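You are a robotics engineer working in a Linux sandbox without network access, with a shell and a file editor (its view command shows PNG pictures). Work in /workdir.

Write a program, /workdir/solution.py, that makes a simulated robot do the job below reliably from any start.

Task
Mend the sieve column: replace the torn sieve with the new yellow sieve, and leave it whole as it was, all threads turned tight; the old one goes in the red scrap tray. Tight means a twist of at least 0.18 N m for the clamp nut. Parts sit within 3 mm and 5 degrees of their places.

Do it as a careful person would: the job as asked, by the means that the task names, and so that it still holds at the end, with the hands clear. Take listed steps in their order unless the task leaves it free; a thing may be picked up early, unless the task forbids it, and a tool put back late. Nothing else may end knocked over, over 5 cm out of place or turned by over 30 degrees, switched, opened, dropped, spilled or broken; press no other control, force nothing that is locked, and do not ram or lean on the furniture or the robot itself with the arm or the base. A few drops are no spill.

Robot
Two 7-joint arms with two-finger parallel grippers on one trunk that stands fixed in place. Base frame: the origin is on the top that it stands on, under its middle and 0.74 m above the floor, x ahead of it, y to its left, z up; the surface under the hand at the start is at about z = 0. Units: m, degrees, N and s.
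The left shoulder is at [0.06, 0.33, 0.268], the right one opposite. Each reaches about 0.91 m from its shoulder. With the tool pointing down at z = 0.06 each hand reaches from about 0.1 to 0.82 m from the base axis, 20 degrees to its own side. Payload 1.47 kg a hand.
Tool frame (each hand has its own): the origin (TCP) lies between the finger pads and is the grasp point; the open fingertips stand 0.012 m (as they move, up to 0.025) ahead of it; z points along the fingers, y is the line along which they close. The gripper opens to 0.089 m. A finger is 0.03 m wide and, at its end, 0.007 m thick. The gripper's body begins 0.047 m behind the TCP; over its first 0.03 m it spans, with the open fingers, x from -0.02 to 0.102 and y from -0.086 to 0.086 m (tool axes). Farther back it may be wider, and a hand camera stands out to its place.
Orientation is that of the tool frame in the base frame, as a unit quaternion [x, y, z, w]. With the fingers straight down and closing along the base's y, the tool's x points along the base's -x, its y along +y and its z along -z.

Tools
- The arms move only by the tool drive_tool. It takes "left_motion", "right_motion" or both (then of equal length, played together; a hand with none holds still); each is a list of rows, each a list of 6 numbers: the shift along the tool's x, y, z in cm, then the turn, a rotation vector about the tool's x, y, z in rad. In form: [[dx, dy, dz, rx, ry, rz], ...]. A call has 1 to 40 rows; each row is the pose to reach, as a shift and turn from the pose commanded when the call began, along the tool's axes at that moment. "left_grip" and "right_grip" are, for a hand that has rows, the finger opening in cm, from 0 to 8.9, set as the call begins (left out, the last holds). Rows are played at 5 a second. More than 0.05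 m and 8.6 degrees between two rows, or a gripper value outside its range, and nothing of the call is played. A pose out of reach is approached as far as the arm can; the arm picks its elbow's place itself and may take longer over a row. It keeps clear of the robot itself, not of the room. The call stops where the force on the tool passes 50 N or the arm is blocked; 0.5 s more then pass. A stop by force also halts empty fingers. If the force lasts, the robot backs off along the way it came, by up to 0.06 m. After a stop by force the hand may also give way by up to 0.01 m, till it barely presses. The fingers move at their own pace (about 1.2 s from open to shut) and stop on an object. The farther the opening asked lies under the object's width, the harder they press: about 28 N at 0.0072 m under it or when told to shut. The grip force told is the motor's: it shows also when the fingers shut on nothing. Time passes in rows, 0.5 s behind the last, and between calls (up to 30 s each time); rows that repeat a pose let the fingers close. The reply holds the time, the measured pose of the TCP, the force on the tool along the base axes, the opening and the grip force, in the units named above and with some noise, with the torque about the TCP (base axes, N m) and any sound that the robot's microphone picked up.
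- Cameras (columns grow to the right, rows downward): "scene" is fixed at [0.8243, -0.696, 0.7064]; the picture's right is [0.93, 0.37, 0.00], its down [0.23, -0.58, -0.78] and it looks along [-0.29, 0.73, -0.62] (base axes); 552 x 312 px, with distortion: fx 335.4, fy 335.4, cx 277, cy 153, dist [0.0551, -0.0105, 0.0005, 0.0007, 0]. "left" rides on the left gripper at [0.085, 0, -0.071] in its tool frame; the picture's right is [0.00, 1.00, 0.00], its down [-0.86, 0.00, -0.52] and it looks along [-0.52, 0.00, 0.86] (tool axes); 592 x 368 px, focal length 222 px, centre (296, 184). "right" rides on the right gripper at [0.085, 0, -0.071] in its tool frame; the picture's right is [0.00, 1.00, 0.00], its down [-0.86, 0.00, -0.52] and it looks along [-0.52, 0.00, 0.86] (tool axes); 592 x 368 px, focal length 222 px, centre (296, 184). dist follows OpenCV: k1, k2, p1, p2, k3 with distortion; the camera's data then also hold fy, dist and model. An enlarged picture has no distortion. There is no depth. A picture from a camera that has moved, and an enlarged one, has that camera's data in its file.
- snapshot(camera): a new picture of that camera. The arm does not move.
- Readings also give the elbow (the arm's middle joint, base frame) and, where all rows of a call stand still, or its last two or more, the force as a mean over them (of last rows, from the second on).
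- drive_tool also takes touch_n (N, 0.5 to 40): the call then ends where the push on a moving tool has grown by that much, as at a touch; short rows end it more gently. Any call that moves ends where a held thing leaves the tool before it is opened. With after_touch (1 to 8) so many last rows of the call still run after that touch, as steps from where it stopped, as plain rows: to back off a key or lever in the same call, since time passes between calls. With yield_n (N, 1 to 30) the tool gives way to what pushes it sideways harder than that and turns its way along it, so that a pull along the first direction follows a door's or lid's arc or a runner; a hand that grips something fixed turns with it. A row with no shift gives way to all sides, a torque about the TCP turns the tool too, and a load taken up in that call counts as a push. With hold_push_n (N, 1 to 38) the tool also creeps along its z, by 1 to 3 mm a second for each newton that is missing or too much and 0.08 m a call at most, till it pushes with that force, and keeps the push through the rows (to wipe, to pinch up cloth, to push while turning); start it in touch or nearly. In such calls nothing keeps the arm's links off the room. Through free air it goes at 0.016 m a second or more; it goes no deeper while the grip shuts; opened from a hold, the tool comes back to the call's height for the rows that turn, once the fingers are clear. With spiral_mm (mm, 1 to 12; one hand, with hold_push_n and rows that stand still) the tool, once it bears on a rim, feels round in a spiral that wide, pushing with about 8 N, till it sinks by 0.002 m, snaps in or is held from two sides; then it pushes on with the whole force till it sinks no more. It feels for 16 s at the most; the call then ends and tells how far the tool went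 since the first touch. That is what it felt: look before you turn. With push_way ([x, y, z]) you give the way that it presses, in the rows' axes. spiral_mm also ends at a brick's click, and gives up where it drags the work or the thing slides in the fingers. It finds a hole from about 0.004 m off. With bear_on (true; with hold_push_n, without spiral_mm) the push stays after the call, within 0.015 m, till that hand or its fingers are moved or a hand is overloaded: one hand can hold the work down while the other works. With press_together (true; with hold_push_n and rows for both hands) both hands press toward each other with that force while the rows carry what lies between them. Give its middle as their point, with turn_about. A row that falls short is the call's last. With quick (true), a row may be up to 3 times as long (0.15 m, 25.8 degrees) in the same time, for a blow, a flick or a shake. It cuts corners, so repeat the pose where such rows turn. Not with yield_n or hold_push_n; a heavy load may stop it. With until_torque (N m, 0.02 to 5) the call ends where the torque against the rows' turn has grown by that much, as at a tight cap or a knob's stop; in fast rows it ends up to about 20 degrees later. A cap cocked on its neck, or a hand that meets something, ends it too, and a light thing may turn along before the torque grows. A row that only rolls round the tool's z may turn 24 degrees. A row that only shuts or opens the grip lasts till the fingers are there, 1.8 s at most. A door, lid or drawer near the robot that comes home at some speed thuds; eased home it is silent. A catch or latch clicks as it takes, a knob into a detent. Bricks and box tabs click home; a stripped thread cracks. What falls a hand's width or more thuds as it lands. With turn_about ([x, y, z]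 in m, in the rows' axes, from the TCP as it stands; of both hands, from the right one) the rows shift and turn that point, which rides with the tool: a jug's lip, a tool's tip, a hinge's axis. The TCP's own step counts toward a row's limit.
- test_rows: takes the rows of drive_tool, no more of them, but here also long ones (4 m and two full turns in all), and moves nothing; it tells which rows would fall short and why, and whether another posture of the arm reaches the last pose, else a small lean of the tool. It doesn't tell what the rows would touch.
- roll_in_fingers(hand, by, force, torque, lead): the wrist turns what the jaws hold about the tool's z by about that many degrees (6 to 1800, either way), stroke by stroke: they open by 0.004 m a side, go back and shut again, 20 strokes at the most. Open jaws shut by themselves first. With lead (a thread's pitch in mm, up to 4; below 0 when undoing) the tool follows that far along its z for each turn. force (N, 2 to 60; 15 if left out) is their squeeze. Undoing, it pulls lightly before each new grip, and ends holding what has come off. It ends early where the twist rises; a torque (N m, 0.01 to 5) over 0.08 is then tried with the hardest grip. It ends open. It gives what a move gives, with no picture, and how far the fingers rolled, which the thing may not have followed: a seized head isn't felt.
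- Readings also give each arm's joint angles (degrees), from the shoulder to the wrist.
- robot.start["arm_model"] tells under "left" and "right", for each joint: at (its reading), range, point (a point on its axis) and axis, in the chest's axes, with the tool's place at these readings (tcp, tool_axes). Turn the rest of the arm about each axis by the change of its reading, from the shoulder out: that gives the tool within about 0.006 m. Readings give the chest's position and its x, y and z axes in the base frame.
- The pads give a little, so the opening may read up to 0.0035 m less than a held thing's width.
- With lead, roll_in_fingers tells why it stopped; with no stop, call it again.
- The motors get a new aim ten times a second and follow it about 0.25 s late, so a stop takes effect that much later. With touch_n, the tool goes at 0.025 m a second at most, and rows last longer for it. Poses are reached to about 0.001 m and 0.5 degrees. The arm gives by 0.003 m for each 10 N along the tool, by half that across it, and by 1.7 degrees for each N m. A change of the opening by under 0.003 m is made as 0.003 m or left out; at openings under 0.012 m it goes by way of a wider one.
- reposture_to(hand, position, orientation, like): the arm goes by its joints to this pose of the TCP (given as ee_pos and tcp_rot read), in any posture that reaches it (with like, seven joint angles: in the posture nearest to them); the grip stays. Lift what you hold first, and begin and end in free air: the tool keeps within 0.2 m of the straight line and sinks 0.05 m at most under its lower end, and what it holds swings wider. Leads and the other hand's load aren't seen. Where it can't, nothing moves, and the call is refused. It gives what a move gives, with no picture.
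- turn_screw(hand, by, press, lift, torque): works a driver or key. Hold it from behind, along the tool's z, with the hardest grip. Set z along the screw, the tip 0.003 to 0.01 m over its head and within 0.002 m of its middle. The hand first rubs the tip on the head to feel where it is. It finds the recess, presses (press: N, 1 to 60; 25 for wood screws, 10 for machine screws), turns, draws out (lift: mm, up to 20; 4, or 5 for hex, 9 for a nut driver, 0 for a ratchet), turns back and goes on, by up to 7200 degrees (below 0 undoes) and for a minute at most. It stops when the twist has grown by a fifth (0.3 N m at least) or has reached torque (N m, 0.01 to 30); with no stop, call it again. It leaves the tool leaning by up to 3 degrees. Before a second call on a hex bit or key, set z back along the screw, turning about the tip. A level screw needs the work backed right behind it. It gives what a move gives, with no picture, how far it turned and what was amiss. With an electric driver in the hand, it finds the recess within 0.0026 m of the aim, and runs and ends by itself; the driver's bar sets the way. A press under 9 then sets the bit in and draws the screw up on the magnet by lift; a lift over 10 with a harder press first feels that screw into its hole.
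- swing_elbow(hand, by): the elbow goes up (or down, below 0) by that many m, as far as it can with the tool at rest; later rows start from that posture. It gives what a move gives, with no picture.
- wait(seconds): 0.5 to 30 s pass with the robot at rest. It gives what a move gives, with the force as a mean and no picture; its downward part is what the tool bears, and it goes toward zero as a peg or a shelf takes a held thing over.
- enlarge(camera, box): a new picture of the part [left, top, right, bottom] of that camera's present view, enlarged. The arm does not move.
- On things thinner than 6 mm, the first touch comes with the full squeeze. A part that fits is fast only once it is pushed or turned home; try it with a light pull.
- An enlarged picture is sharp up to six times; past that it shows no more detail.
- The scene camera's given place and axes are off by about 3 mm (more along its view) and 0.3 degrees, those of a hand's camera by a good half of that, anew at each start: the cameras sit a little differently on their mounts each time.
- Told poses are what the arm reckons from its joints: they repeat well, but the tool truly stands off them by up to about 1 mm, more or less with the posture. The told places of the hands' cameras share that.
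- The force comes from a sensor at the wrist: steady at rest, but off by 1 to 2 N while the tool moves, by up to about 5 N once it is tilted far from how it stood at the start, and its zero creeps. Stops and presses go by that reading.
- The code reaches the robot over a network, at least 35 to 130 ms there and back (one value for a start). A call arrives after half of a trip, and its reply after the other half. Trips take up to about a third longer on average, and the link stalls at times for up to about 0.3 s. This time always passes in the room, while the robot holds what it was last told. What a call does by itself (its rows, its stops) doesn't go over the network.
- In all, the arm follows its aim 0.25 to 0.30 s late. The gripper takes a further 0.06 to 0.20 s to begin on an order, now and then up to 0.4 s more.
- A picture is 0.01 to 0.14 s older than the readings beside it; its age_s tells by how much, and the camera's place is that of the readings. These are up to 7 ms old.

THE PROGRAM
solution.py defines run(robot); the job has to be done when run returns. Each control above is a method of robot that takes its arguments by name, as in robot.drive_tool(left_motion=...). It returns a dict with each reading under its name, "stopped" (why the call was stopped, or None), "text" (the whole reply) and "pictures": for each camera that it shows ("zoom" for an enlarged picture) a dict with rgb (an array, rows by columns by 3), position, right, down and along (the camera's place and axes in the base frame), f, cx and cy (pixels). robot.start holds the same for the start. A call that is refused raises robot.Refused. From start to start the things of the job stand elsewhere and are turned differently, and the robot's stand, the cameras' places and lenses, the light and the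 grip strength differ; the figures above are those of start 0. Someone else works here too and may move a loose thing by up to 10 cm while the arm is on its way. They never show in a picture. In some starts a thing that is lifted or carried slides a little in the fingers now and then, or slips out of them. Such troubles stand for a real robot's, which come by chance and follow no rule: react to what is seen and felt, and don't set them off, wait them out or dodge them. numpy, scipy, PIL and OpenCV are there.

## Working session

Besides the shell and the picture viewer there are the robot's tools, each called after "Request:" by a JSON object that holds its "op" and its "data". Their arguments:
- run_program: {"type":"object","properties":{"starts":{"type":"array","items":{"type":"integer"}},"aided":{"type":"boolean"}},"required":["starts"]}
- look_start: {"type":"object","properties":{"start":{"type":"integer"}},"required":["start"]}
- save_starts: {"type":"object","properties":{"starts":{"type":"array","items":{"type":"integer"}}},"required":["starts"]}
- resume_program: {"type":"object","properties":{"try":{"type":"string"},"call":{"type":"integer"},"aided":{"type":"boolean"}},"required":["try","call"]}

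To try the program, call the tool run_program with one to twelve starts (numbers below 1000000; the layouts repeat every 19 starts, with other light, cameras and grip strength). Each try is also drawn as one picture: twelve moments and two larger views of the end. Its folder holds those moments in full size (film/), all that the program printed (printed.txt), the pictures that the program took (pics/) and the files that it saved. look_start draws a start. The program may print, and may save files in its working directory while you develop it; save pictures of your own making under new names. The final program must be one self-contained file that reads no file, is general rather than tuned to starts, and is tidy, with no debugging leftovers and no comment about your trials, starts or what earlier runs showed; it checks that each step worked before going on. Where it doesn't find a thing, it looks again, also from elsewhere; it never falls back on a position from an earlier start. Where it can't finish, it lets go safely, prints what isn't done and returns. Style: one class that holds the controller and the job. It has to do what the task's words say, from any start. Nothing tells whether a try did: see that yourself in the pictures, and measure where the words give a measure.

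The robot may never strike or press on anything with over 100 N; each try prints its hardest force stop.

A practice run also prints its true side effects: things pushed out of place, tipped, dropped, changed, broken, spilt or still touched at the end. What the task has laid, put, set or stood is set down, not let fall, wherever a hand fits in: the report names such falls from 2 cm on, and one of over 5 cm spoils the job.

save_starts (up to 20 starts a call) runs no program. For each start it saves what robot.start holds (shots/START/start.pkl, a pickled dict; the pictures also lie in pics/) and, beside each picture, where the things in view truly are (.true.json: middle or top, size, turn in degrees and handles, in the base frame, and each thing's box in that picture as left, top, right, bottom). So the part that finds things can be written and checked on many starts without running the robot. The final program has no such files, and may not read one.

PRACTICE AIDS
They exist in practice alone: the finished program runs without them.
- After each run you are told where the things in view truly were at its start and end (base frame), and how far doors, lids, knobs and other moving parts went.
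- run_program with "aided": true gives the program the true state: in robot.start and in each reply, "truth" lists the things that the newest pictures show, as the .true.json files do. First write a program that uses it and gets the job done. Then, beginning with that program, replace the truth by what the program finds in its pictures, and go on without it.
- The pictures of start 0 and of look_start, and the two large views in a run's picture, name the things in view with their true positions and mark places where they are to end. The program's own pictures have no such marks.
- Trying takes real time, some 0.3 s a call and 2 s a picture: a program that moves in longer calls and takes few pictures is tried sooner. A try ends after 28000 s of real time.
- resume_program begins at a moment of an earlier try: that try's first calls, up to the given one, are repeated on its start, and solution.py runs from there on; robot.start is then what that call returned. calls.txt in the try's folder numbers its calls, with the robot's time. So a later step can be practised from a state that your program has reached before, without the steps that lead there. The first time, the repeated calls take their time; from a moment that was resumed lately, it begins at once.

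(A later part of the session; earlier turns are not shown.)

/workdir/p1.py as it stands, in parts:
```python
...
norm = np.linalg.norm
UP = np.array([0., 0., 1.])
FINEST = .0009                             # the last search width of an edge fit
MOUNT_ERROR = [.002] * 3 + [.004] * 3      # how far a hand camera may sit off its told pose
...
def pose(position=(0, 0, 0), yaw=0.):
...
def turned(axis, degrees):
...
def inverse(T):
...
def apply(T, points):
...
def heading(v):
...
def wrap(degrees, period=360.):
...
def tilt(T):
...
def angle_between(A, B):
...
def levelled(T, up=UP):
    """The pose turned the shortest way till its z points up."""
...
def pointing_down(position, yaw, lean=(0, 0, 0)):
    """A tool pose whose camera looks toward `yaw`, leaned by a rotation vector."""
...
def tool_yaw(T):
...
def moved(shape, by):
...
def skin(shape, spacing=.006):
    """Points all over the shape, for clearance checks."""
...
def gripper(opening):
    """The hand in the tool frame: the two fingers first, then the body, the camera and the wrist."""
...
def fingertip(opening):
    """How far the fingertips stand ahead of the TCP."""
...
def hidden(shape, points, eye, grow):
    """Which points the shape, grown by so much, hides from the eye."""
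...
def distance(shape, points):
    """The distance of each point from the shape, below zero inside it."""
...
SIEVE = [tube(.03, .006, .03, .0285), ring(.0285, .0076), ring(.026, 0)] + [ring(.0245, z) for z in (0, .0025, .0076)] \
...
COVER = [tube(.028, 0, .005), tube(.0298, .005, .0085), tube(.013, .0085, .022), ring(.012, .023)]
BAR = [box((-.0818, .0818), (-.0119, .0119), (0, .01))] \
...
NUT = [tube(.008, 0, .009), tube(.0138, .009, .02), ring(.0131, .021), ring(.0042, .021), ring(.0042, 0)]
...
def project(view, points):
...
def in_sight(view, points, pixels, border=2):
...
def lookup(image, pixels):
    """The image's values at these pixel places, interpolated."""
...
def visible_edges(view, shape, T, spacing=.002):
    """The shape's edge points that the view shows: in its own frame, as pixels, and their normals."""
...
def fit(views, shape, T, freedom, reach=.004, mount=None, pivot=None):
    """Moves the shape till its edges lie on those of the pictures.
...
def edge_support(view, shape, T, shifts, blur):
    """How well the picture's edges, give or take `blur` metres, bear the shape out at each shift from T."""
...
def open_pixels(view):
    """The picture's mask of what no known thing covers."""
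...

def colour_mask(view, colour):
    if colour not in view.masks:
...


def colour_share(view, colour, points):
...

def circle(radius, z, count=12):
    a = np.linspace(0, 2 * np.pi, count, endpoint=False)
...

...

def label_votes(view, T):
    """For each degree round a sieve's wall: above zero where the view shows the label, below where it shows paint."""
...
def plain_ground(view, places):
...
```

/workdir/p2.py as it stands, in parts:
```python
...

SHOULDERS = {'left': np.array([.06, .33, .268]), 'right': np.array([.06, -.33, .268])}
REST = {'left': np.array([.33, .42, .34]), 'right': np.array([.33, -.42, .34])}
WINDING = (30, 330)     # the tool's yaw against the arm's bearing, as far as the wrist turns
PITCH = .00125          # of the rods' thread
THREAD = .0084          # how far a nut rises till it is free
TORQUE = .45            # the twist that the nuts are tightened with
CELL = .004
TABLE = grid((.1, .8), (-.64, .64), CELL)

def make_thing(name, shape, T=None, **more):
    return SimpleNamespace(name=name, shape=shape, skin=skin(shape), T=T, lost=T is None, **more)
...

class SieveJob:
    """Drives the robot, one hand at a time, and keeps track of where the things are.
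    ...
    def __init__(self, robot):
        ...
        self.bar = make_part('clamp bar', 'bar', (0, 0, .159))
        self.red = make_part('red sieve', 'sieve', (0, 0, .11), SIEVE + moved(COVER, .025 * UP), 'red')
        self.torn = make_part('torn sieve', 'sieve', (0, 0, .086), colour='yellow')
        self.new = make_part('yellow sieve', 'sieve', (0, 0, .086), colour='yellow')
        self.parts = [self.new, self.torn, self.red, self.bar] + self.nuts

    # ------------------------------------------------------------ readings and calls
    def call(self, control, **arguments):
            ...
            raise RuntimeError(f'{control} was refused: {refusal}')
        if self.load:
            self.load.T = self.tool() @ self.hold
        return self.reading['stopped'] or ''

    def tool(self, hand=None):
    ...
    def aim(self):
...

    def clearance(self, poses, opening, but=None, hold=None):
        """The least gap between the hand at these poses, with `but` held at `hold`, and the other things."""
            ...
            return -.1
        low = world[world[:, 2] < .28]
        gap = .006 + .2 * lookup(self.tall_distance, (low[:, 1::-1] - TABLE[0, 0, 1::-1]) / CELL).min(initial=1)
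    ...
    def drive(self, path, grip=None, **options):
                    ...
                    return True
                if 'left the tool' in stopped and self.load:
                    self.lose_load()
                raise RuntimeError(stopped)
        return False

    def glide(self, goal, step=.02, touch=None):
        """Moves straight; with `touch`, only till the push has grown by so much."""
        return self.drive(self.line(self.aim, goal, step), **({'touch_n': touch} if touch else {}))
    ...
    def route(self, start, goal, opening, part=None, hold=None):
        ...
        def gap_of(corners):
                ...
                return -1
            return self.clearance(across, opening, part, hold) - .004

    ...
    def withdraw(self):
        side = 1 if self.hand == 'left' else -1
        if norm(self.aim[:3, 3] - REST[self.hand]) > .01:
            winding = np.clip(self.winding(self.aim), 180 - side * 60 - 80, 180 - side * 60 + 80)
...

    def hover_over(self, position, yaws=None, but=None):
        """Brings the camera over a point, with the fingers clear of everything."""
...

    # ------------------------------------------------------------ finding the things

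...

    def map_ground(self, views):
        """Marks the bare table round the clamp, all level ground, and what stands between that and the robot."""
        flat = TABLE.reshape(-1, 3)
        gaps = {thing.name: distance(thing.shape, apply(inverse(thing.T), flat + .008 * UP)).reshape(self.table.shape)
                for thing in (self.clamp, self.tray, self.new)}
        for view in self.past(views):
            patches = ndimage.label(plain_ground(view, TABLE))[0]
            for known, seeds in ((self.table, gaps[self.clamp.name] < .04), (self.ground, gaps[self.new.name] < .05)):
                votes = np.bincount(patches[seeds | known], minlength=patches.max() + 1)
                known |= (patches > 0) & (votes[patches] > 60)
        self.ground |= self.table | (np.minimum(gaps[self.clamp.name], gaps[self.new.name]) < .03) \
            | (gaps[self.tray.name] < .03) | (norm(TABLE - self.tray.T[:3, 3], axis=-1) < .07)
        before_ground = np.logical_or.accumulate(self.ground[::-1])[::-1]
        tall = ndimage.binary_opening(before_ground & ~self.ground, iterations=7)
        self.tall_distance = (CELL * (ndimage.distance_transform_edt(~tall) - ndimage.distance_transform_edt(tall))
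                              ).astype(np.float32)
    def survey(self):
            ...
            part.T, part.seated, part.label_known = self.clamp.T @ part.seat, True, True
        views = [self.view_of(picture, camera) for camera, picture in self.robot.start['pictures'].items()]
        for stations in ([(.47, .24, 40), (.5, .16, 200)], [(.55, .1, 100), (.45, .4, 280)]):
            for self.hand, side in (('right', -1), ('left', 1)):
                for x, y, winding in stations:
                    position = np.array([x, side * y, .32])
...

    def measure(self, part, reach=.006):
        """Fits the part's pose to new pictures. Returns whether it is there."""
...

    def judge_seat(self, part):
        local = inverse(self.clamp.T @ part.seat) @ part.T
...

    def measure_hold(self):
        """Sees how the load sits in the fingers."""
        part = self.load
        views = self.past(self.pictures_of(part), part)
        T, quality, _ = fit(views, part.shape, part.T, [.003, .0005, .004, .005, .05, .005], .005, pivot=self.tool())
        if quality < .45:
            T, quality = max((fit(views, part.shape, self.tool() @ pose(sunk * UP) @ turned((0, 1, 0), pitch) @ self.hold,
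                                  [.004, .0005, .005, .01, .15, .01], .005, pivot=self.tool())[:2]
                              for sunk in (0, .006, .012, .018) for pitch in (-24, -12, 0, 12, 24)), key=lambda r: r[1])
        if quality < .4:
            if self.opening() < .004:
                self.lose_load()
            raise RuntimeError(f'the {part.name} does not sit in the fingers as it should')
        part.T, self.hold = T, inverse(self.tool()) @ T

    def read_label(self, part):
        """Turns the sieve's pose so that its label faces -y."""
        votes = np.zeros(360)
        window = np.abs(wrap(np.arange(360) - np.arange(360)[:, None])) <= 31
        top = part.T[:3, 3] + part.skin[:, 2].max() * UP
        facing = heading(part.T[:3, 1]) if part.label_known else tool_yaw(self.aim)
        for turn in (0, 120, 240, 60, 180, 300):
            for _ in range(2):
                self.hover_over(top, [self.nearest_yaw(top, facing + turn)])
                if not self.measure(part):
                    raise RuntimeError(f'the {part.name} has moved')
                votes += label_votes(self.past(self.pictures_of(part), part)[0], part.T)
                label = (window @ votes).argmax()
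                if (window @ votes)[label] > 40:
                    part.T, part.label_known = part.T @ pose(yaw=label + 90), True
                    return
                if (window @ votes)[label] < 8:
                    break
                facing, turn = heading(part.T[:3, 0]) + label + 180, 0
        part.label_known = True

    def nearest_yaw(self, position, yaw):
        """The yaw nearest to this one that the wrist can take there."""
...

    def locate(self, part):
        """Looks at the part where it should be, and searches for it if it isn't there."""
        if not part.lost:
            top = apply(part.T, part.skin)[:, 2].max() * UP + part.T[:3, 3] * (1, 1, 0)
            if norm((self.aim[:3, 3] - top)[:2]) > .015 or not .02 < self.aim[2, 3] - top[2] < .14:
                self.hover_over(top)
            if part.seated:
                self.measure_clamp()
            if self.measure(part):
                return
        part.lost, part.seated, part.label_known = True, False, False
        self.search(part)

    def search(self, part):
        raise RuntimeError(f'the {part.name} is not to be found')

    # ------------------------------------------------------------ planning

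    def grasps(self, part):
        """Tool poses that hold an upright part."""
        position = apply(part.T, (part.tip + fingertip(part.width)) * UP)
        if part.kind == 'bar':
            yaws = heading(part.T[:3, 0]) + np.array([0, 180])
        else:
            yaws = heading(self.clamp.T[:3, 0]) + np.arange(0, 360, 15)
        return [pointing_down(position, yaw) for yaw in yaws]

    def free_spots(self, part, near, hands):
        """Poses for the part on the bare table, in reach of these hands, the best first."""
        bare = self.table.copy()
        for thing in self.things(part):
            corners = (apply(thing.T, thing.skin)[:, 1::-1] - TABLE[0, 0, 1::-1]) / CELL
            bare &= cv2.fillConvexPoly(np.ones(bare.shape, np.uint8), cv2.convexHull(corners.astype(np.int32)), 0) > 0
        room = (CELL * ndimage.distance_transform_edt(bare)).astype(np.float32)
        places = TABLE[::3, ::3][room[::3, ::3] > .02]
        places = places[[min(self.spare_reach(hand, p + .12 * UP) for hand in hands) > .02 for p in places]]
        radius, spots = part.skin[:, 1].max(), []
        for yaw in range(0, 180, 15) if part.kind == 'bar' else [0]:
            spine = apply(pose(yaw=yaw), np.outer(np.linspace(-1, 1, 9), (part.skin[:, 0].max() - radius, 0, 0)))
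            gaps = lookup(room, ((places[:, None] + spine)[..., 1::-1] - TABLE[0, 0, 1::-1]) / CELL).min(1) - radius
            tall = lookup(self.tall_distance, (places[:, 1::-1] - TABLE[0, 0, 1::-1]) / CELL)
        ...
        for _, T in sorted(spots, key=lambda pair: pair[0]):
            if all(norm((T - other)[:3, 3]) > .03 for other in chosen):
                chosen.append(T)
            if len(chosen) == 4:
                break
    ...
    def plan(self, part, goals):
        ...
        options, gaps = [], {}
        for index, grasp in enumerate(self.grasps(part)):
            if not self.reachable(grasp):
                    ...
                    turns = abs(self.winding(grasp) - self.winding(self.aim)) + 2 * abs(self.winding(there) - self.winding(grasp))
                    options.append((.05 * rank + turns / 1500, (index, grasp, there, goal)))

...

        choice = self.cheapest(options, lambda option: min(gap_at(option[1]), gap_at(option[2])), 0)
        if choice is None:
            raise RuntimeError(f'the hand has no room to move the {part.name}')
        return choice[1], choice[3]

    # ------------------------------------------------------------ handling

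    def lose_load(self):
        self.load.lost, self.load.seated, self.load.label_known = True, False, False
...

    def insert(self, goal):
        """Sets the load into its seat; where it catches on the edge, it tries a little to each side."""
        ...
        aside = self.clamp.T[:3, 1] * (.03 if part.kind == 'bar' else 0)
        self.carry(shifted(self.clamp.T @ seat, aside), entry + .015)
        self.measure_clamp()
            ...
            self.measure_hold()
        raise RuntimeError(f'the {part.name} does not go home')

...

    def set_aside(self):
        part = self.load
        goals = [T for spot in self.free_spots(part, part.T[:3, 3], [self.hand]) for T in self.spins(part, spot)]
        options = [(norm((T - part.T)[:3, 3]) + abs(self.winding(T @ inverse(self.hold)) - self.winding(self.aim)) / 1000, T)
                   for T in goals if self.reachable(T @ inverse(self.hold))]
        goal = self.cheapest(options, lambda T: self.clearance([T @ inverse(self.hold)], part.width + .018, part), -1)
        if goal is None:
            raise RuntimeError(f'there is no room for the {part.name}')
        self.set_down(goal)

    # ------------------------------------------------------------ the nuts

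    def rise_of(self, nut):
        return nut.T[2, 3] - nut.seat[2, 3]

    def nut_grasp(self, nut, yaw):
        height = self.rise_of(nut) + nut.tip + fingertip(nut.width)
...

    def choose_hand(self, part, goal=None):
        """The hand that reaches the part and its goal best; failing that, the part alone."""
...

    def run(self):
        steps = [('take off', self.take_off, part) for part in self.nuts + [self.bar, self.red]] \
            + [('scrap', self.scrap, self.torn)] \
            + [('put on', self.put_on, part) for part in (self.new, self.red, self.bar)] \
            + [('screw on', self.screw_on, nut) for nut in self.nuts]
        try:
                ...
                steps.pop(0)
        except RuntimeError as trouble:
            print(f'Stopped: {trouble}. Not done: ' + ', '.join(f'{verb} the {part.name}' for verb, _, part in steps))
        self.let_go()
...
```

View /workdir/v/m1.png

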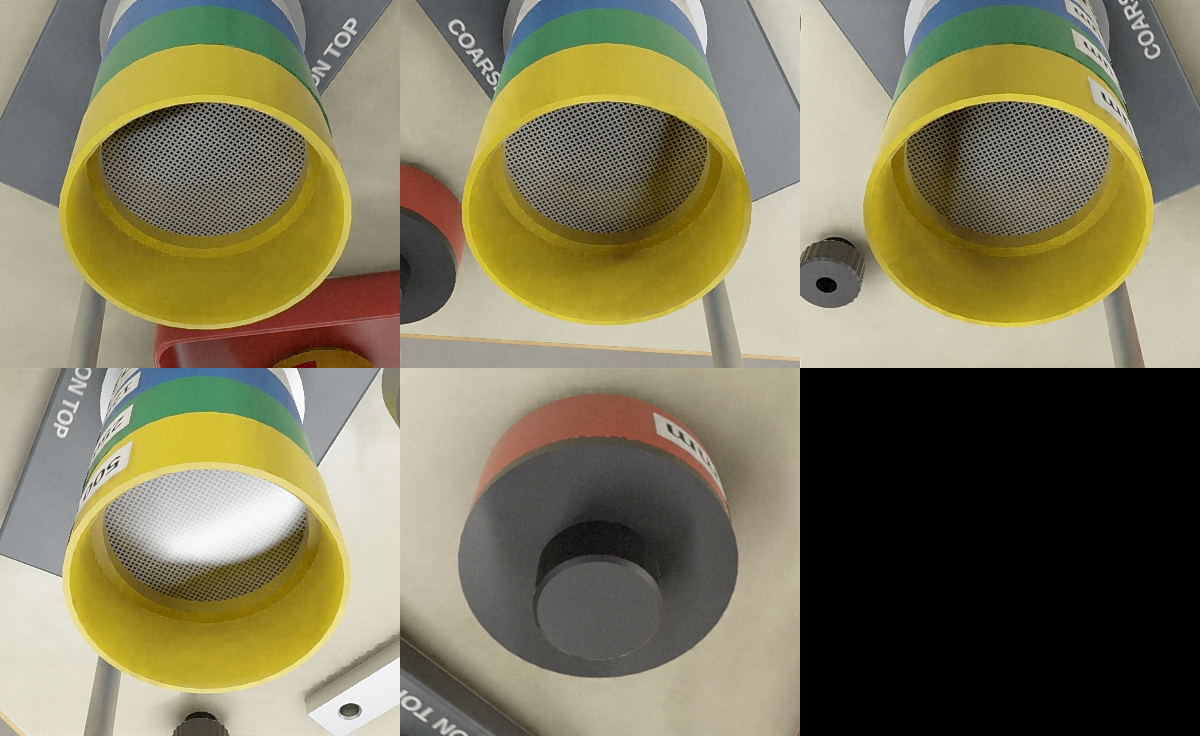

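```bash
cd /workdir && cp p1.py p1_v1.py && cp p2.py p2_v1.py && python - <<'E'
s=open('p1.py').read()
s=s.replace("UP = np.array([0., 0., 1.])\n","AHEAD, ACROSS, UP = np.eye(3)\n")
s=s.replace('''def colour_mask(view, colour):''','''def unexplained(view, things):
    """The view with the edges of the known things masked out."""
    marks = np.zeros(view.size[::-1], np.uint8)
    for thing in things:
        columns, rows = visible_edges(view, thing.shape, thing.T, .001)[1].round().astype(int).T
        marks[rows, columns] = 1
    return SimpleNamespace(**{**vars(view), 'open': open_pixels(view) * (1 - cv2.dilate(marks, np.ones((4, 4))))})


def colour_mask(view, colour):''')
s=s.replace('''def circle(radius, z, count=12):''','''def block(half, step):
    """Points that fill a box of these half sizes about the origin."""
    return step * np.array(list(product(*(range(-int(h / step), int(h / step) + 1) for h in half))), float)


def circle(radius, z, count=12):''')
s=s.replace('''def label_votes(view, T):''','''def painted(views, colour, T):
    """The share of a sieve's wall, as far as the views show it, that has the colour."""
    wall = np.vstack([circle(radius, z, 36) for radius in (.0283, .0302) for z in (.012, .02, .027)])
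    shown = []
    for view in views:
        pixels = project(view, apply(T, wall))
        seen = in_sight(view, apply(T, wall), pixels) & ~hidden(SIEVE, wall, apply(inverse(T), view.T[:3, 3]), 0)
        shown += list(lookup(colour_mask(view, colour), pixels[seen]))
    return sum(shown) / (len(shown) + 1)


def label_votes(view, T):''')
open('p1.py','w').write(s)

s=open('p2.py').read()
def rep(a,b,new):
    global s
    i=s.index(a); j=s.index(b,i+1); s=s[:i]+new+s[j:]
def sub(a,b):
    global s
    assert a in s, a
    s=s.replace(a,b)
sub("PITCH = .00125","LEAN = (-35, 60)        # how far the tool may lean near the table, with its camera down or up\nPITCH = .00125")
rep("def make_thing","class SieveJob",'''# Upright, a part is gripped `width` wide with the fingertips `tip` above its foot; on its way down it meets the
# clamp `entry` above its seat and comes to rest `rest` above it. Fallen, it lies at one of the tilts `lies`, is
# gripped `girth` wide at `waist` above its foot, and may be let go at the tilts `stages` on its way back up.
KINDS = {'nut': dict(shape=NUT, width=.0276, tip=.003, entry=.014, rest=.008,
                     lies=(0, 57, 90, 180), girth=.0276, waist=.0145, stages=(0, 57, 90, 105, 180)),
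         'bar': dict(shape=BAR, width=.0238, tip=.002, entry=.024, rest=0,
                     lies=(0,), girth=.0238, waist=.005, stages=(0,)),
         'cover': dict(shape=COVER, width=.026, tip=.0105, entry=.005, rest=0,
                       lies=(0, 141, 180), girth=.0596, waist=.0065, stages=(0, 25, 50, 135, 180)),
         'sieve': dict(shape=SIEVE, width=.06, tip=.0085, entry=.006, rest=0,
                       lies=(0, 90, 180), girth=.06, waist=.018, stages=(0, 20, 40, 90, 105, 180))}


def make_thing(name, shape, **more):
    return SimpleNamespace(name=name, shape=shape, skin=skin(shape), T=None, lost=True, **more)


def make_part(name, kind, seat, colour=None):
    """A loose part whose seat is given in the clamp's frame."""
    return make_thing(name, kind=kind, colour=colour, seat=pose(seat), seated=False, screwed=kind == 'nut',
                      label_known=False, fell=False, **KINDS[kind])


def heights(part, T=None):
    """The heights of the part's lowest and highest point."""
    z = apply(part.T if T is None else T, part.skin)[:, 2]
    return z.min(), z.max()


def middle(part, T=None):
    return apply(part.T if T is None else T, part.skin[:, 2].max() / 2 * UP)


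def lying(part, pitch, yaw):
    """The pose in which the part, tipped toward `yaw`, touches the ground with its middle over the origin."""
    T = pose(yaw=yaw) @ turned(ACROSS, pitch)
    return shifted(T, -middle(part, T) * (1, 1, 0) - heights(part, T)[0] * UP)


def attitudes(part, pitches, yaws):
    return [lying(part, pitch, yaw) for pitch in pitches for yaw in (yaws if pitch % 180 or part.kind == 'bar' else [0])]


''')
sub("""        self.red = make_part('red sieve', 'sieve', (0, 0, .11), SIEVE + moved(COVER, .025 * UP), 'red')
        self.torn = make_part('torn sieve', 'sieve', (0, 0, .086), colour='yellow')
        self.new = make_part('yellow sieve', 'sieve', (0, 0, .086), colour='yellow')
        self.parts = [self.new, self.torn, self.red, self.bar] + self.nuts
""","""        self.cover = make_part('sieve cover', 'cover', (0, 0, .135))
        self.red = make_part('red sieve', 'sieve', (0, 0, .11), 'red')
        self.torn = make_part('torn sieve', 'sieve', (0, 0, .086), 'yellow')
        self.new = make_part('yellow sieve', 'sieve', (0, 0, .086), 'yellow')
        self.parts = [self.new, self.torn, self.red, self.cover, self.bar] + self.nuts
""")
sub("""        if self.load:
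            self.load.T = self.tool() @ self.hold
        return self.reading['stopped'] or ''
""","""        if self.load:
            self.load.T = self.tool() @ self.hold
        return self.reading['stopped'] or ''
""")
rep("    def clearance(","        low = world",'''    def forearm(self, T):
        """Points round the wrist and the end of the forearm."""
        wrist = T[:3, 3] - .247 * T[:3, 2]
        way = SHOULDERS[self.hand] + .25 * UP - wrist
        return np.vstack([wrist + along * way / norm(way) + block((.045,) * 3, .045) for along in (.03, .12)])

    def clearance(self, poses, opening, but=None, hold=None, floor=-.001):
        """The least gap between the hand at these poses, with `but` held at `hold`, and the other things."""
        shape = gripper(opening)
        points = skin(shape, .009)
        if hold is not None:
            points = np.vstack([points, apply(hold, but.skin)])
        world = np.vstack([apply(T, points) for T in poses] + [self.forearm(T) for T in poses if tilt(T) < 160])
        if world[:, 2].min() < floor:
            return -.1
''')
sub("return self.clearance(across, opening, part, hold) - .004","return self.clearance(across, opening, part, hold, .009) - .004")
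sub("""                if 'left the tool' in stopped and self.load:
                    self.lose_load()
                raise RuntimeError(stopped)
        return False
""","""                if 'left the tool' in stopped and self.load:
                    self.lose_load()
                raise RuntimeError(stopped)
            if self.load and self.opening() < .004:
                self.lose_load()
        return False
""")
rep("    def lose_load(self):","    def insert(",'''    def lose(self, part):
        part.lost, part.seated, part.label_known = True, False, False

    def lose_load(self):
        part, self.load, self.hold = self.load, None, None
        self.lose(part)
        part.fell = True
        raise RuntimeError(f'the {part.name} slipped out of the fingers')

    def take(self, part, grasp, width):
        """Grips the part, after a last look from close by, and lifts it clear of its place."""
        self.travel(shifted(grasp, .045 * UP), width + .018)
        hold = inverse(grasp) @ part.T
        if not self.measure(part):
            raise RuntimeError(f'the {part.name} has moved')
        grasp = part.T @ inverse(hold)
        self.glide(shifted(grasp, .04 * UP))
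        if self.glide(grasp, .005, touch=5):
            if (self.tool() - grasp)[2, 3] > .002:
                raise RuntimeError(f'the fingers met something at the {part.name}')
            self.glide(shifted(self.tool(), .0015 * UP))
        self.set_fingers(0)
        if abs(self.opening() - width) > .005:
            raise RuntimeError(f'the fingers did not close on the {part.name}')
        hold = inverse(self.tool()) @ part.T
        hold[1, 3] = (inverse(grasp) @ part.T)[1, 3]
        foot = heights(part)[0]
        rise = max(.012, part.seat[2, 3] + part.entry + .006 - foot if foot > .06 else 0)
        self.load, self.hold = part, hold
        if self.glide(shifted(self.aim, rise * UP), .002, touch=5):
            self.glide(grasp, .002, touch=10)
            self.load = self.hold = None
            part.screwed = part.kind == 'nut'
            raise RuntimeError(f'the {part.name} does not come free')
        part.seated = part.screwed = False
        self.measure_hold()

    def carry(self, goal, above):
        """Brings the load over its goal. Returns whether it is seen in the fingers there."""
        self.travel(shifted(goal @ inverse(self.hold), above * UP))
        return self.measure_hold()

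    def lower(self, goal, touch):
        """Lowers the load toward the goal till it touches. Returns how high above the goal it then is."""
        self.glide(shifted(goal @ inverse(self.hold), -.004 * UP), .0015, touch)
        return self.load.T[2, 3] - goal[2, 3]

    def release(self):
        part, self.load, self.hold = self.load, None, None
        self.set_fingers(self.opening() + .018)
        self.glide(shifted(self.aim, .045 * UP))
        self.judge_seat(part)
        part.fell = False

    def set_down(self, goal):
        seen = self.carry(goal, .025)
        self.glide(shifted(goal @ inverse(self.hold), (.012 if seen else .025) * UP))
        if self.lower(goal, 3) > .0125 and seen:
            self.glide(shifted(self.aim, .02 * UP))
            self.table &= norm(TABLE - goal[:3, 3] * (1, 1, 0), axis=-1) > .04
            raise RuntimeError(f'something is in the way of the {self.load.name}')
        self.release()

''')
rep("        self.carry(shifted(self.clamp.T @ seat, aside)","        raise RuntimeError(f'the {part.name} does not go home')",'''        seen = self.carry(shifted(self.clamp.T @ seat, aside), entry + .015)
        self.measure_clamp()
        for nudge in [(0, 0, 0)] + list(circle(.0015, 0, 4)):
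            goal = shifted(self.clamp.T @ seat, nudge)
            tool = goal @ inverse(self.hold)
            if not seen or self.clearance([tool, shifted(tool, .02 * UP)], self.opening(), part) < -.001:
                raise RuntimeError(f'the {part.name} sits too far askew in the fingers')
            self.glide(shifted(tool, max((self.aim - tool)[2, 3], entry + .005) * UP))
            self.glide(shifted(tool, (entry + .003) * UP))
            if self.lower(goal, 3) < .002 or self.lower(goal, 4) < .002:
                self.release()
                return
            self.glide(shifted(tool, (entry + .008) * UP), .004)
            seen = self.measure_hold()
''')
rep("    def measure_hold(self):","    def nearest_yaw",'''    def measure_hold(self):
        """Fits how the load sits in the fingers to new pictures. Returns whether it was seen."""
        part = self.load
        views = self.past(self.pictures_of(part), part)
        T, quality, _ = fit(views, part.shape, part.T, [.003, .0005, .004, .005, .05, .005], .005, pivot=self.tool())
        if quality < .7:
            slips = [self.tool() @ pose(sunk * UP) @ turned(ACROSS, pitch) @ self.hold
                     for sunk in (0, .006, .012, .018) for pitch in (-24, -12, 0, 12, 24)]
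            T, quality = max([(T, quality + .05)] + [
                fit(views, part.shape, slip, [.004, .0005, .005, .02, .15, .02], .005, pivot=self.tool())[:2]
                for slip in slips], key=lambda result: result[1])
        if quality > .45:
            part.T, self.hold = T, inverse(self.tool()) @ T
        return quality > .45

    def read_label(self, part):
        """Looks round the sieve for its label, and turns the sieve's pose so that the label faces -y."""
        votes = np.zeros(360)
        window = np.clip((LABEL + 1.5 - np.abs(wrap(np.arange(360) - np.arange(360)[:, None]))) / 3, 0, 1)
        top = part.T[:3, 3] + .03 * UP
        facing = heading(part.T[:3, 1]) if part.label_known else tool_yaw(self.aim)
        for _ in range(5):
            self.hover_over(top, self.nearest_yaw(top, facing) + np.array([0, -10, 10]), .045)
            if not self.measure(part):
                raise RuntimeError(f'the {part.name} has moved')
            votes += label_votes(self.past(self.pictures_of(part), part)[0], part.T)
            label = (window @ votes).argmax()
            if (window @ votes)[label] > LABEL:
                break
            unseen = (window @ (votes == 0)).argmax()
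            facing = heading(part.T[:3, 0]) + 180 + (label if (window @ votes)[label] > 5 else unseen)
        if (window @ votes)[label] > 5:
            part.T = part.T @ pose(yaw=label + 90)
        part.label_known = True

''')
sub("CELL = .004","LABEL = 29              # half the angle that a sieve's label spans\nCELL = .004")
rep("    def hover_over(","    # ------------------------------------------------------------ finding",'''    def hover_over(self, position, yaws=None, back=0., opening=None):
        """Brings the camera over a point, or `back` short of it, with the fingers clear of everything."""
        yaws = tool_yaw(self.aim) + np.arange(0, 360, 15) if yaws is None else yaws
        options = []
        for yaw, rise, short in product(yaws, (.04, .06, .09, .13, .18, .24), (0, .045, .09)):
            T = pointing_down(position + rise * UP - short * pose(yaw=yaw)[:3, 0], yaw)
            if self.reachable(T):
                options.append((abs(self.winding(T) - self.winding(self.aim)) / 500 + 4 * abs(short - back)
                                + T[2, 3] + abs(T[2, 3] - self.aim[2, 3]) / 2, T))
        goal = self.cheapest(options, lambda T: self.clearance([T], max(self.opening(), opening or 0)))
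        if goal is None:
            raise RuntimeError('the camera finds no place to look from')
        self.travel(goal, opening)

''')
sub("""        views = [self.view_of(picture, camera) for camera, picture in self.robot.start['pictures'].items()]
""","""        views = [self.view_of(picture, camera) for camera, picture in self.robot.start['pictures'].items()]
        for self.hand, side in SIDES.items():
            self.roll(side * self.reading[f'{self.hand}_joint angles'][-1] / 2)
""")
sub("for self.hand, side in (('right', -1), ('left', 1)):","for self.hand, side in SIDES.items():")
sub("""SHOULDERS = {'left': np.array([.06, .33, .268]), 'right': np.array([.06, -.33, .268])}
REST = {'left': np.array([.33, .42, .34]), 'right': np.array([.33, -.42, .34])}
""","""SIDES = {'right': -1, 'left': 1}
SHOULDERS = {hand: np.array([.06, side * .33, .268]) for hand, side in SIDES.items()}
REST = {hand: np.array([.33, side * .42, .34]) for hand, side in SIDES.items()}
""")
sub("        side = 1 if self.hand == 'left' else -1\n","        side = SIDES[self.hand]\n")
rep("    def map_ground(","        before_ground",'''    def map_ground(self, views):
        """Marks the bare table round the clamp, all level ground, and what stands between that and the robot."""
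        def near(thing, gap):
            return (distance(thing.shape, apply(inverse(thing.T), TABLE.reshape(-1, 3) + .008 * UP)) < gap
                    ).reshape(self.table.shape)

        for view in self.past(views):
            patches = ndimage.label(plain_ground(view, TABLE))[0]
            for known, seeds in ((self.table, near(self.clamp, .04)), (self.ground, near(self.new, .05))):
                votes = np.bincount(patches[seeds | known], minlength=patches.max() + 1)
                known |= (patches > 0) & (votes[patches] > 60)
        self.ground |= self.table | (norm(TABLE - self.tray.T[:3, 3], axis=-1) < .07)
        for thing in self.things():
            self.ground |= near(thing, .03)
''')
rep("    def measure(self, part","    def judge_seat",'''    def measure(self, part):
        """Fits the part's pose to new pictures. Returns whether it is there."""
        views = self.past(self.pictures_of(part), part)
        spin = .1 if part.kind == 'bar' or 5 < tilt(part.T) < 175 else 0
        T, quality = fit(views, part.shape, part.T, [.01, .01, .004, .05, .05, spin], .006)[:2]
        if quality < .75:
            T, quality = max([(T, quality + .05)] + [
                fit(views, part.shape, shifted(part.T, by), [.01, .01, .004, .05, .05, spin], .006)[:2]
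                for by in circle(.008, 0, 6)], key=lambda result: result[1])
        if quality > .55:
            self.settle(part, T, views)
        return quality > .55

    def settle(self, part, T, views):
        """Takes the pose as the part's; one that is all but level is made level."""
        if tilt(T) < 2.5:
            T = fit(views, part.shape, levelled(T), [.002, .002, .002, 0, 0, .1 * (part.kind == 'bar')], .001)[0]
        part.T, part.lost = T, False
        self.judge_seat(part)

''')
rep("    def locate(self, part):","    def free_spots",'''    def locate(self, part):
        """Looks at the part where it should be. Returns whether it is there."""
        top = middle(part) * (1, 1, 0) + heights(part)[1] * UP
        if norm((self.aim[:3, 3] - top)[:2]) > .015 or not .02 < self.aim[2, 3] - top[2] < .14 \\
                or self.opening() < part.width + .01:
            self.hover_over(top, opening=part.width + .018)
        if top[2] > .08:
            self.measure_clamp()
        if not self.measure(part):
            self.lose(part)
        return not part.lost

    # ------------------------------------------------------------ searching for what is lost

    @staticmethod
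    def likely_poses(part, views, turns, spots, blur):
        """For each of the part's attitudes and each cluster of spots under it, the best pose with its support."""
        results = []
        clusters = np.unique((spots - spots.min(0)) // .08, axis=0, return_inverse=True)[1].ravel()
        paint = np.vstack([circle(.029, z, 8) for z in (.01, .026)])
        for cluster in range(clusters.max() + 1):
            centre = spots[clusters == cluster].mean(0)
            shifts = spots[clusters == cluster] - centre
            near = [view for view in views if (np.abs(project(view, centre) / view.size - .5) < .55).all()]
            for T in (shifted(turn, centre) for turn in turns if near):
                support = np.array([edge_support(view, part.shape, T, shifts, blur) for view in near])
                if part.colour:
                    support *= np.clip([colour_share(view, part.colour, apply(T, paint) + shifts[:, None]) / .4
                                        for view in near], .1, 1)
                support = np.sort(support, 0)[-2:].sum(0) / 2
                results.append((support.max(), shifted(T, shifts[support.argmax()])))
        return sorted(results, key=lambda result: -result[0])

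    def suspects(self, part, views):
        """Poses on the ground and on top of the column at which the views show something like the part."""
        ground = TABLE[::2, ::2][ndimage.binary_dilation(self.ground, iterations=8)[::2, ::2]] + .004 * UP
        top = max([part.T[2, 3] + part.skin[:, 2].max() for part in self.parts if part.seated and part.kind != 'nut']
                  + [.092])
        aloft = apply(self.clamp.T, block((.08 if part.kind == 'nut' else .03, .03, .03), .006) + top * UP)
        turns = attitudes(part, part.lies, range(0, 180, 5) if part.kind == 'bar' else range(0, 360, 60))
        views = [unexplained(view, self.things()) for view in views]
        results = sum((self.likely_poses(part, views, turns, spots, .005) for spots in (ground, aloft)), [])
        return [T for support, T in sorted(results, key=lambda result: -result[0]) if support > .08]

    def recognise(self, part, views, guess):
        """The pose near the guess that fits the part to the views best, and how well."""
        if part.kind == 'bar':
            turns = attitudes(part, range(-18, 19, 6), heading(guess[:3, 0]) + np.arange(-6, 7, 3))
        else:
            turns = attitudes(part, range(0, 181, 15), range(0, 360, 30))
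        spots = block((.016, .016, .012), .004) + middle(part, guess) * (1, 1, 0) + heights(part, guess)[0] * UP
        best, starts = (guess, 0.), self.likely_poses(part, views, turns, spots[spots[:, 2] > -.003], .003)
        views = self.past(views)
        for upper in (True, False):
            for start in [T for _, T in starts if (tilt(T) < 90) == upper][:6]:
                T, quality, _ = fit(views, part.shape, start, [.006, .006, .006, .2, .2, .2], .004)
                if part.colour:
                    quality *= min(1, painted(views, part.colour, T) / .6)
                taken = any(norm(middle(other) - middle(part, T)) < .012 for other in self.parts if not other.lost)
                if quality > best[1] and heights(part, T)[0] > -.004 and not taken:
                    best = T, quality
        return best

    def confirm(self, part, guess):
        """Looks closely from two sides at a suspect. Returns whether it is the part."""
        self.use(self.best_hand(middle(part, guess) + .09 * UP))
        views, yaws = [], None
        for least in (.4, .6):
            self.hover_over(middle(part, guess) + .04 * UP, yaws, opening=.075)
            views += self.close_ups([middle(part, guess)], .03 + part.skin[:, 0].max())
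            guess, quality = self.recognise(part, views, guess)
            if quality < least:
                return False
            yaws = tool_yaw(self.aim) + np.arange(90, 271, 15)
        self.settle(part, guess, self.past(views))
        return True

    def search(self, part):
        """Looks for a lost part from above: round where it was last seen, then all over the table."""
        self.call('wait', seconds=2)
        last, seen = middle(part), []
        stations = [np.array([x, y, 0]) for x, y in ((.55, 0), (.45, -.2), (.45, .2), (.55, -.42), (.55, .42))]
        for station in [last] + sorted(stations, key=lambda station: norm(station - last)):
            station = np.r_[np.clip(station[:2], (.42, -.5), (.58, .5)), .23]
            self.use(self.best_hand(station + .04 * UP))
            views = [self.snapshot('scene')]
            for winding in (60, 180, 300)[::1 if self.winding(self.aim) < 180 else -1]:
                self.hover_over(station, [self.bearing(station) + winding], opening=.075)
                views.append(self.snapshot())
            suspects = self.suspects(part, views)
            for _ in range(4):
                suspects = [T for T in suspects if all(norm(middle(part, T) - place) > .025 for place in seen)]
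                if not suspects:
                    break
                seen.append(middle(part, suspects[0]))
                if self.spare_reach(self.best_hand(seen[-1] + .1 * UP), seen[-1] + .1 * UP) > -.05 \\
                        and self.confirm(part, suspects[0]):
                    self.map_ground(views[1:])
                    return
        raise LookupError(f'the {part.name} is not to be found')

    # ------------------------------------------------------------ planning

    def grasps(self, part):
        """Tool poses that hold an upright part."""
        yaws = (0, 180) if part.kind == 'bar' else heading(self.clamp.T[:3, 0]) - heading(part.T[:3, 0]) + np.arange(0, 360, 15)
        return [part.T @ pointing_down((part.tip + fingertip(part.width)) * UP, yaw) for yaw in yaws]

''')
sub("    def free_spots(self, part, near, hands):","    def free_spots(self, part, near, hands, count=4, apart=.03):")
sub("> .03 for other in chosen","> apart for other in chosen")
sub("if len(chosen) == 4:","if len(chosen) == count:")
sub("""        choice = self.cheapest(options, lambda option: min(gap_at(option[1]), gap_at(option[2])), 0)
        if choice is None:
            raise RuntimeError(f'the hand has no room to move the {part.name}')
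        return choice[1], choice[3]
""",'''        choice = self.cheapest(options, lambda option: min(gap_at(option[0]), gap_at(option[1])), 0)
        return choice and (choice[0], choice[2])

    def ways_to_turn(self, part, stages):
        """Grasps across a part that lies anyhow, each with an attitude to let it go in, the best first."""
        starts = self.spins(part, part.T)
        if part.kind != 'bar':
            flat = part.T @ pose(yaw=heading(-part.T[2, :2]))
            starts = [T for T in self.spins(part, flat)[::2] if abs(T[2, 1]) < .2]
        tip, floor, ways = fingertip(part.girth), min(heights(part)[0], .01), []
        bites = np.array(list(product(np.arange(-.012, .0121, .002), [0], np.arange(.003, .0111, .002))))
        corners = bites[:, None] + [(-.015, 0, 0), (.015, 0, 0)]
        for start, (penalty, pitch), sign in product(starts, stages, (1, -1)):
            now = np.degrees(np.arctan2(-start[2, 0], start[2, 2]))
            end = lying(part, sign * pitch, 0)
            for lean in range(LEAN[0], LEAN[1] + 1, 5):
                later = lean + wrap(sign * pitch - now)
                if not LEAN[0] <= later <= LEAN[1] or (sign < 0 and pitch % 180 == 0):
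                    continue
                tips = pose(part.waist * UP) @ turned(ACROSS, 180 + lean - now)
                below = (.0015 - apply(end @ tips, corners)[..., 2].min(1)).clip(0)
                costs = 40 * (below - np.minimum(bites[:, 2], .015 - np.abs(bites[:, 0]))) - 2 * bites[:, 2]
                costs[(apply(start @ tips, corners)[..., 2].min(1) < floor + .0012) | (below > .005)] = np.inf
                if costs.min() < np.inf:
                    hold = tips @ pose(bites[costs.argmin()] - tip * UP)
                    strain = sum(max(a / LEAN[0], a / LEAN[1]) ** 2 for a in (lean, later)) / 8
                    ways.append((penalty + costs.min() + strain + abs(self.winding(start @ hold) - 180) / 2000,
                                 start, start @ hold, shifted(end, below[costs.argmin()] * UP)))
        return [way[1:] for way in sorted(ways, key=lambda way: way[0])]

    def plan_turn(self, part, spots, stages):
        """Chooses how to take a part that lies anyhow, and where to let it go; the robot checks the whole way."""
        def gap_at(T):
            return self.clearance([shifted(T, rise * UP) for rise in (0, .025, .05)], part.girth + .018, part)

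        for start, grasp, end in self.ways_to_turn(part, stages):
            if not self.reachable(grasp) or gap_at(grasp) < .001:
                continue
            hold = inverse(grasp) @ start
            goals = [(rank, pose(spot[:3, 3], yaw + heading(spot[:3, 0])) @ end) for rank, spot in enumerate(spots)
                     for yaw in range(0, 360, 180 if part.kind == 'bar' else 30)]
            options = [(.04 * rank + abs(self.winding(T @ inverse(hold)) - self.winding(grasp)) / 500, T)
                       for rank, T in goals if self.reachable(T @ inverse(hold))]
            for _ in range(3):
                goal = self.cheapest(options, lambda T: gap_at(T @ inverse(hold)), .004)
                if goal is None:
                    break
                if self.can_follow(grasp, goal @ inverse(hold), part, hold):
                    part.T = start
                    return grasp, goal
                options = [(cost, T) for cost, T in options if angle_between(T, goal) > 40]
        raise RuntimeError(f'the hand has no room to take the {part.name}')

    def can_follow(self, grasp, there, part, hold):
        """Whether the arm can go to the grasp and carry the part on from it."""
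        try:
            path = self.along(self.route(self.aim, shifted(grasp, .045 * UP), part.girth + .018) + [grasp], .04) \\
                + self.along([grasp] + self.route(shifted(grasp, .012 * UP), shifted(there, .025 * UP), part.girth, part, hold)
                             + [there], .04)
            rows = self.rows(path[::-(len(path) // 40 + 1)][::-1])
            return 'every row is in reach' in self.robot.test_rows(**rows)['text']
        except (RuntimeError, self.robot.Refused):
            return False
''')
sub("for index, grasp in enumerate(self.grasps(part)):","for grasp in self.grasps(part) if tilt(part.T) < 20 else []:")
sub("(index, grasp, there, goal)","(grasp, there, goal)")
rep("    def set_aside(self):","    # ------------------------------------------------------------ the nuts",'''    def set_aside(self):
        """Sets the load down on a free spot, in the resting attitude nearest to the one that it has."""
        part = self.load
        axis = part.T[:3, 2] * (1, 1, 0) + 1e-9 * AHEAD
        pitch = min(part.lies, key=lambda pitch: abs(pitch - tilt(part.T)))
        T = levelled(part.T, np.sin(np.radians(pitch)) * axis / norm(axis) + np.cos(np.radians(pitch)) * UP)
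        T = pose(yaw=-heading(T[:3, 0])) @ shifted(T, -middle(part, T) * (1, 1, 0) - heights(part, T)[0] * UP)
        goals = [goal @ T for spot in self.free_spots(part, part.T[:3, 3], [self.hand]) for goal in self.spins(part, spot)]
        options = [(norm((T - part.T)[:3, 3]) + abs(self.winding(T @ inverse(self.hold)) - self.winding(self.aim)) / 1000, T)
                   for T in goals if self.reachable(T @ inverse(self.hold))]
        goal = self.cheapest(options, lambda T: self.clearance([T @ inverse(self.hold)], self.opening() + .018, part), -1)
        if goal is None:
            raise RuntimeError(f'there is no room for the {part.name}')
        self.set_down(goal)

''')
rep("    def choose_hand(","    def run(self):",'''    def best_hand(self, *positions):
        """The hand that reaches all these positions best; the working hand is preferred."""
        return max(SIDES, key=lambda hand: min(self.spare_reach(hand, *positions), .045) + .015 * (hand == self.hand))

    def attend(self, part, goal=None):
        """Brings the best hand over the part and looks at it. Returns whether that hand reaches the goal, too."""
        for _ in range(3):
            if part.lost:
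                self.search(part)
            here = part.T[:3, 3] * (1, 1, 0) + max(part.T[2, 3] + .09, .13) * UP
            both = [here] if goal is None else [here, goal + .09 * UP]
            reaches = self.spare_reach(self.best_hand(*both), *both) > 0
            self.use(self.best_hand(*both) if reaches else self.best_hand(here))
            if self.hand not in self.mounts and max(position[2] for position in both) > .17 \\
                    and self.spare_reach(self.hand, self.clamp.T[:3, 3] + .24 * UP) > .002:
                self.calibrate()
            if self.locate(part):
                return reaches
        raise RuntimeError(f'the {part.name} does not stay where it is seen')

    def turn(self, part, spots, stages):
        """Takes a part that lies anyhow and sets it down at the best of the (penalty, tilt) stages."""
        grasp, goal = self.plan_turn(part, spots, stages)
        part.label_known = False
        self.take(part, grasp, part.girth)
        self.set_down(goal)
        if tilt(goal) > 1 and not self.confirm(part, self.lose(part) or part.T):
            raise RuntimeError(f'the {part.name} has rolled away')

    def move(self, part, goals, put):
        """Takes the part to one of the (rank, pose) goals; if it lies badly, it is first set right."""
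        choice = self.plan(part, goals)
        if choice:
            self.take(part, choice[0], part.width)
            put(choice[1])
        else:
            now = tilt(part.T)
            self.turn(part, self.free_spots(part, middle(part), [self.hand], 12, .05),
                      [(pitch / 150 + (pitch > 55) + 2 * (pitch > now - 10), pitch) for pitch in part.stages if pitch < now + 20])

    def park(self, part, near=None, hands=None):
        spots = self.free_spots(part, part.T[:3, 3] if near is None else near, hands or [self.hand])
        self.move(part, [(rank, T) for rank, spot in enumerate(spots) for T in self.spins(part, spot)], self.set_down)

    def take_off(self, part):
        """One step toward having the part off the clamp. Each such step returns whether its work is done."""
        self.attend(part)
        if not part.seated and heights(part)[1] < .075:
            return True
        if part.seated and part.screwed:
            self.unscrew(part)
        else:
            self.park(part)
        return False

    def scrap(self, part):
        reaches = self.attend(part, self.tray.T[:3, 3] + .03 * UP)
        if reaches:
            self.find_tray([self.snapshot(), self.snapshot('scene')])
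        floor = shifted(self.tray.T, .004 * UP)
        if np.abs(apply(inverse(floor), middle(part))[:2]).max() < .052 and heights(part)[0] < .008 \\
                and min(abs(tilt(part.T) - pitch) for pitch in part.lies) < 8 and not part.fell:
            return True
        if not reaches:
            self.park(part, floor[:3, 3], SIDES)
        elif tilt(part.T) < 20:
            self.move(part, [(0, T) for T in self.spins(part, floor)], self.set_down)
        else:
            self.turn(part, [floor], [(.3 * (pitch == 90), pitch) for pitch in part.lies])
        return False

    def put_on(self, part):
        reaches = self.attend(part, (self.clamp.T @ part.seat)[:3, 3])
        if part.kind == 'sieve' and tilt(part.T) < 20 and (part.seated or not part.label_known):
            self.read_label(part)
        seat = self.clamp.T @ part.seat
        if part.seated and (part.kind != 'sieve' or abs(heading((inverse(seat) @ part.T)[:3, 0])) < 4):
            return True
        if reaches:
            self.move(part, [(0, T) for T in ([seat] if part.kind == 'sieve' else self.spins(part, seat))], self.insert)
        else:
            self.park(part, seat[:3, 3], SIDES)
        return False

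    def screw_on(self, nut):
        if nut.seated:
            self.attend(nut)
            return nut.seated and self.tighten(nut)
        self.put_on(nut)
        return False

    def persist(self, step, part):
        trouble, setbacks = 'it took too many tries', 0
        for _ in range(30):
            try:
                if step(part):
                    return
            except RuntimeError as setback:
                trouble, setbacks = setback, setbacks + 1
                self.let_go()
                if setbacks > 12 or self.load:
                    break
        raise RuntimeError(trouble)

''')
sub("self.nuts + [self.bar, self.red]]","self.nuts + [self.bar, self.cover, self.red]]")
sub("(self.new, self.red, self.bar)]","(self.new, self.red, self.cover, self.bar)]")
sub("""            + [('screw on', self.screw_on, nut) for nut in self.nuts]""","""            + [('screw on', self.screw_on, nut) for nut in self.nuts] \\
            + [('check on', self.scrap, self.torn)]""")
sub("""        except RuntimeError as trouble:
            print(f'Stopped""","""        except (RuntimeError, LookupError) as trouble:
            print(f'Stopped""")
sub("""        if tilt(goal) > 1 and not self.confirm(part, self.lose(part) or part.T):
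            raise RuntimeError(f'the {part.name} has rolled away')
""","""        if tilt(goal) > 1:
            self.lose(part)
            self.confirm(part, part.T)
""")
open('p2.py','w').write(s)
E
cat p1.py p2.py p9.py > solution.py && python -c "import solution" && python -m pyflakes solution.py 2>/dev/null | head; python - <<'E'
import json
print([ (t['name'],{k:v for k,v in t.items() if k not in('name','box')}) for t in json.load(open('/workdir/shots/1/pics/000_scene.true.json'))['things']][5:8])
for s in range(19,31):
    print(s,json.load(open(f'/workdir/runs/011_start{s}/pics/000_left.json'))['position'])
E
```

```text
[('red sieve', {'centre': [0.535, 0.098, 0.125], 'size': [0.06, 0.06, 0.03], 'yaw': 138.0, 'tilt': 0, 'foot_top_z': [0.11, 0.14]}), ('sieve cover', {'centre': [0.535, 0.098, 0.146], 'size': [0.059, 0.059, 0.023], 'yaw': 138.0, 'tilt': 0, 'foot_top_z': [0.135, 0.158]}), ('clamp bar', {'centre': [0.535, 0.098, 0.164], 'size': [0.164, 0.024, 0.01], 'yaw': 138.0, 'tilt': 0, 'foot_top_z': [0.159, 0.169]})]
19 [0.2858, 0.1267, 0.4613]
20 [0.2432, 0.2135, 0.4527]
21 [0.2986, 0.079, 0.4337]
22 [0.244, 0.2124, 0.4967]
23 [0.296, 0.0897, 0.5123]
24 [0.2708, 0.164, 0.49]
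25 [0.2976, 0.0846, 0.5082]
26 [0.2572, 0.1904, 0.4932]
27 [0.2964, 0.0888, 0.4695]
28 [0.289, 0.1161, 0.4437]
29 [0.2862, 0.1234, 0.5081]
30 [0.3002, 0.0688, 0.5163]
```

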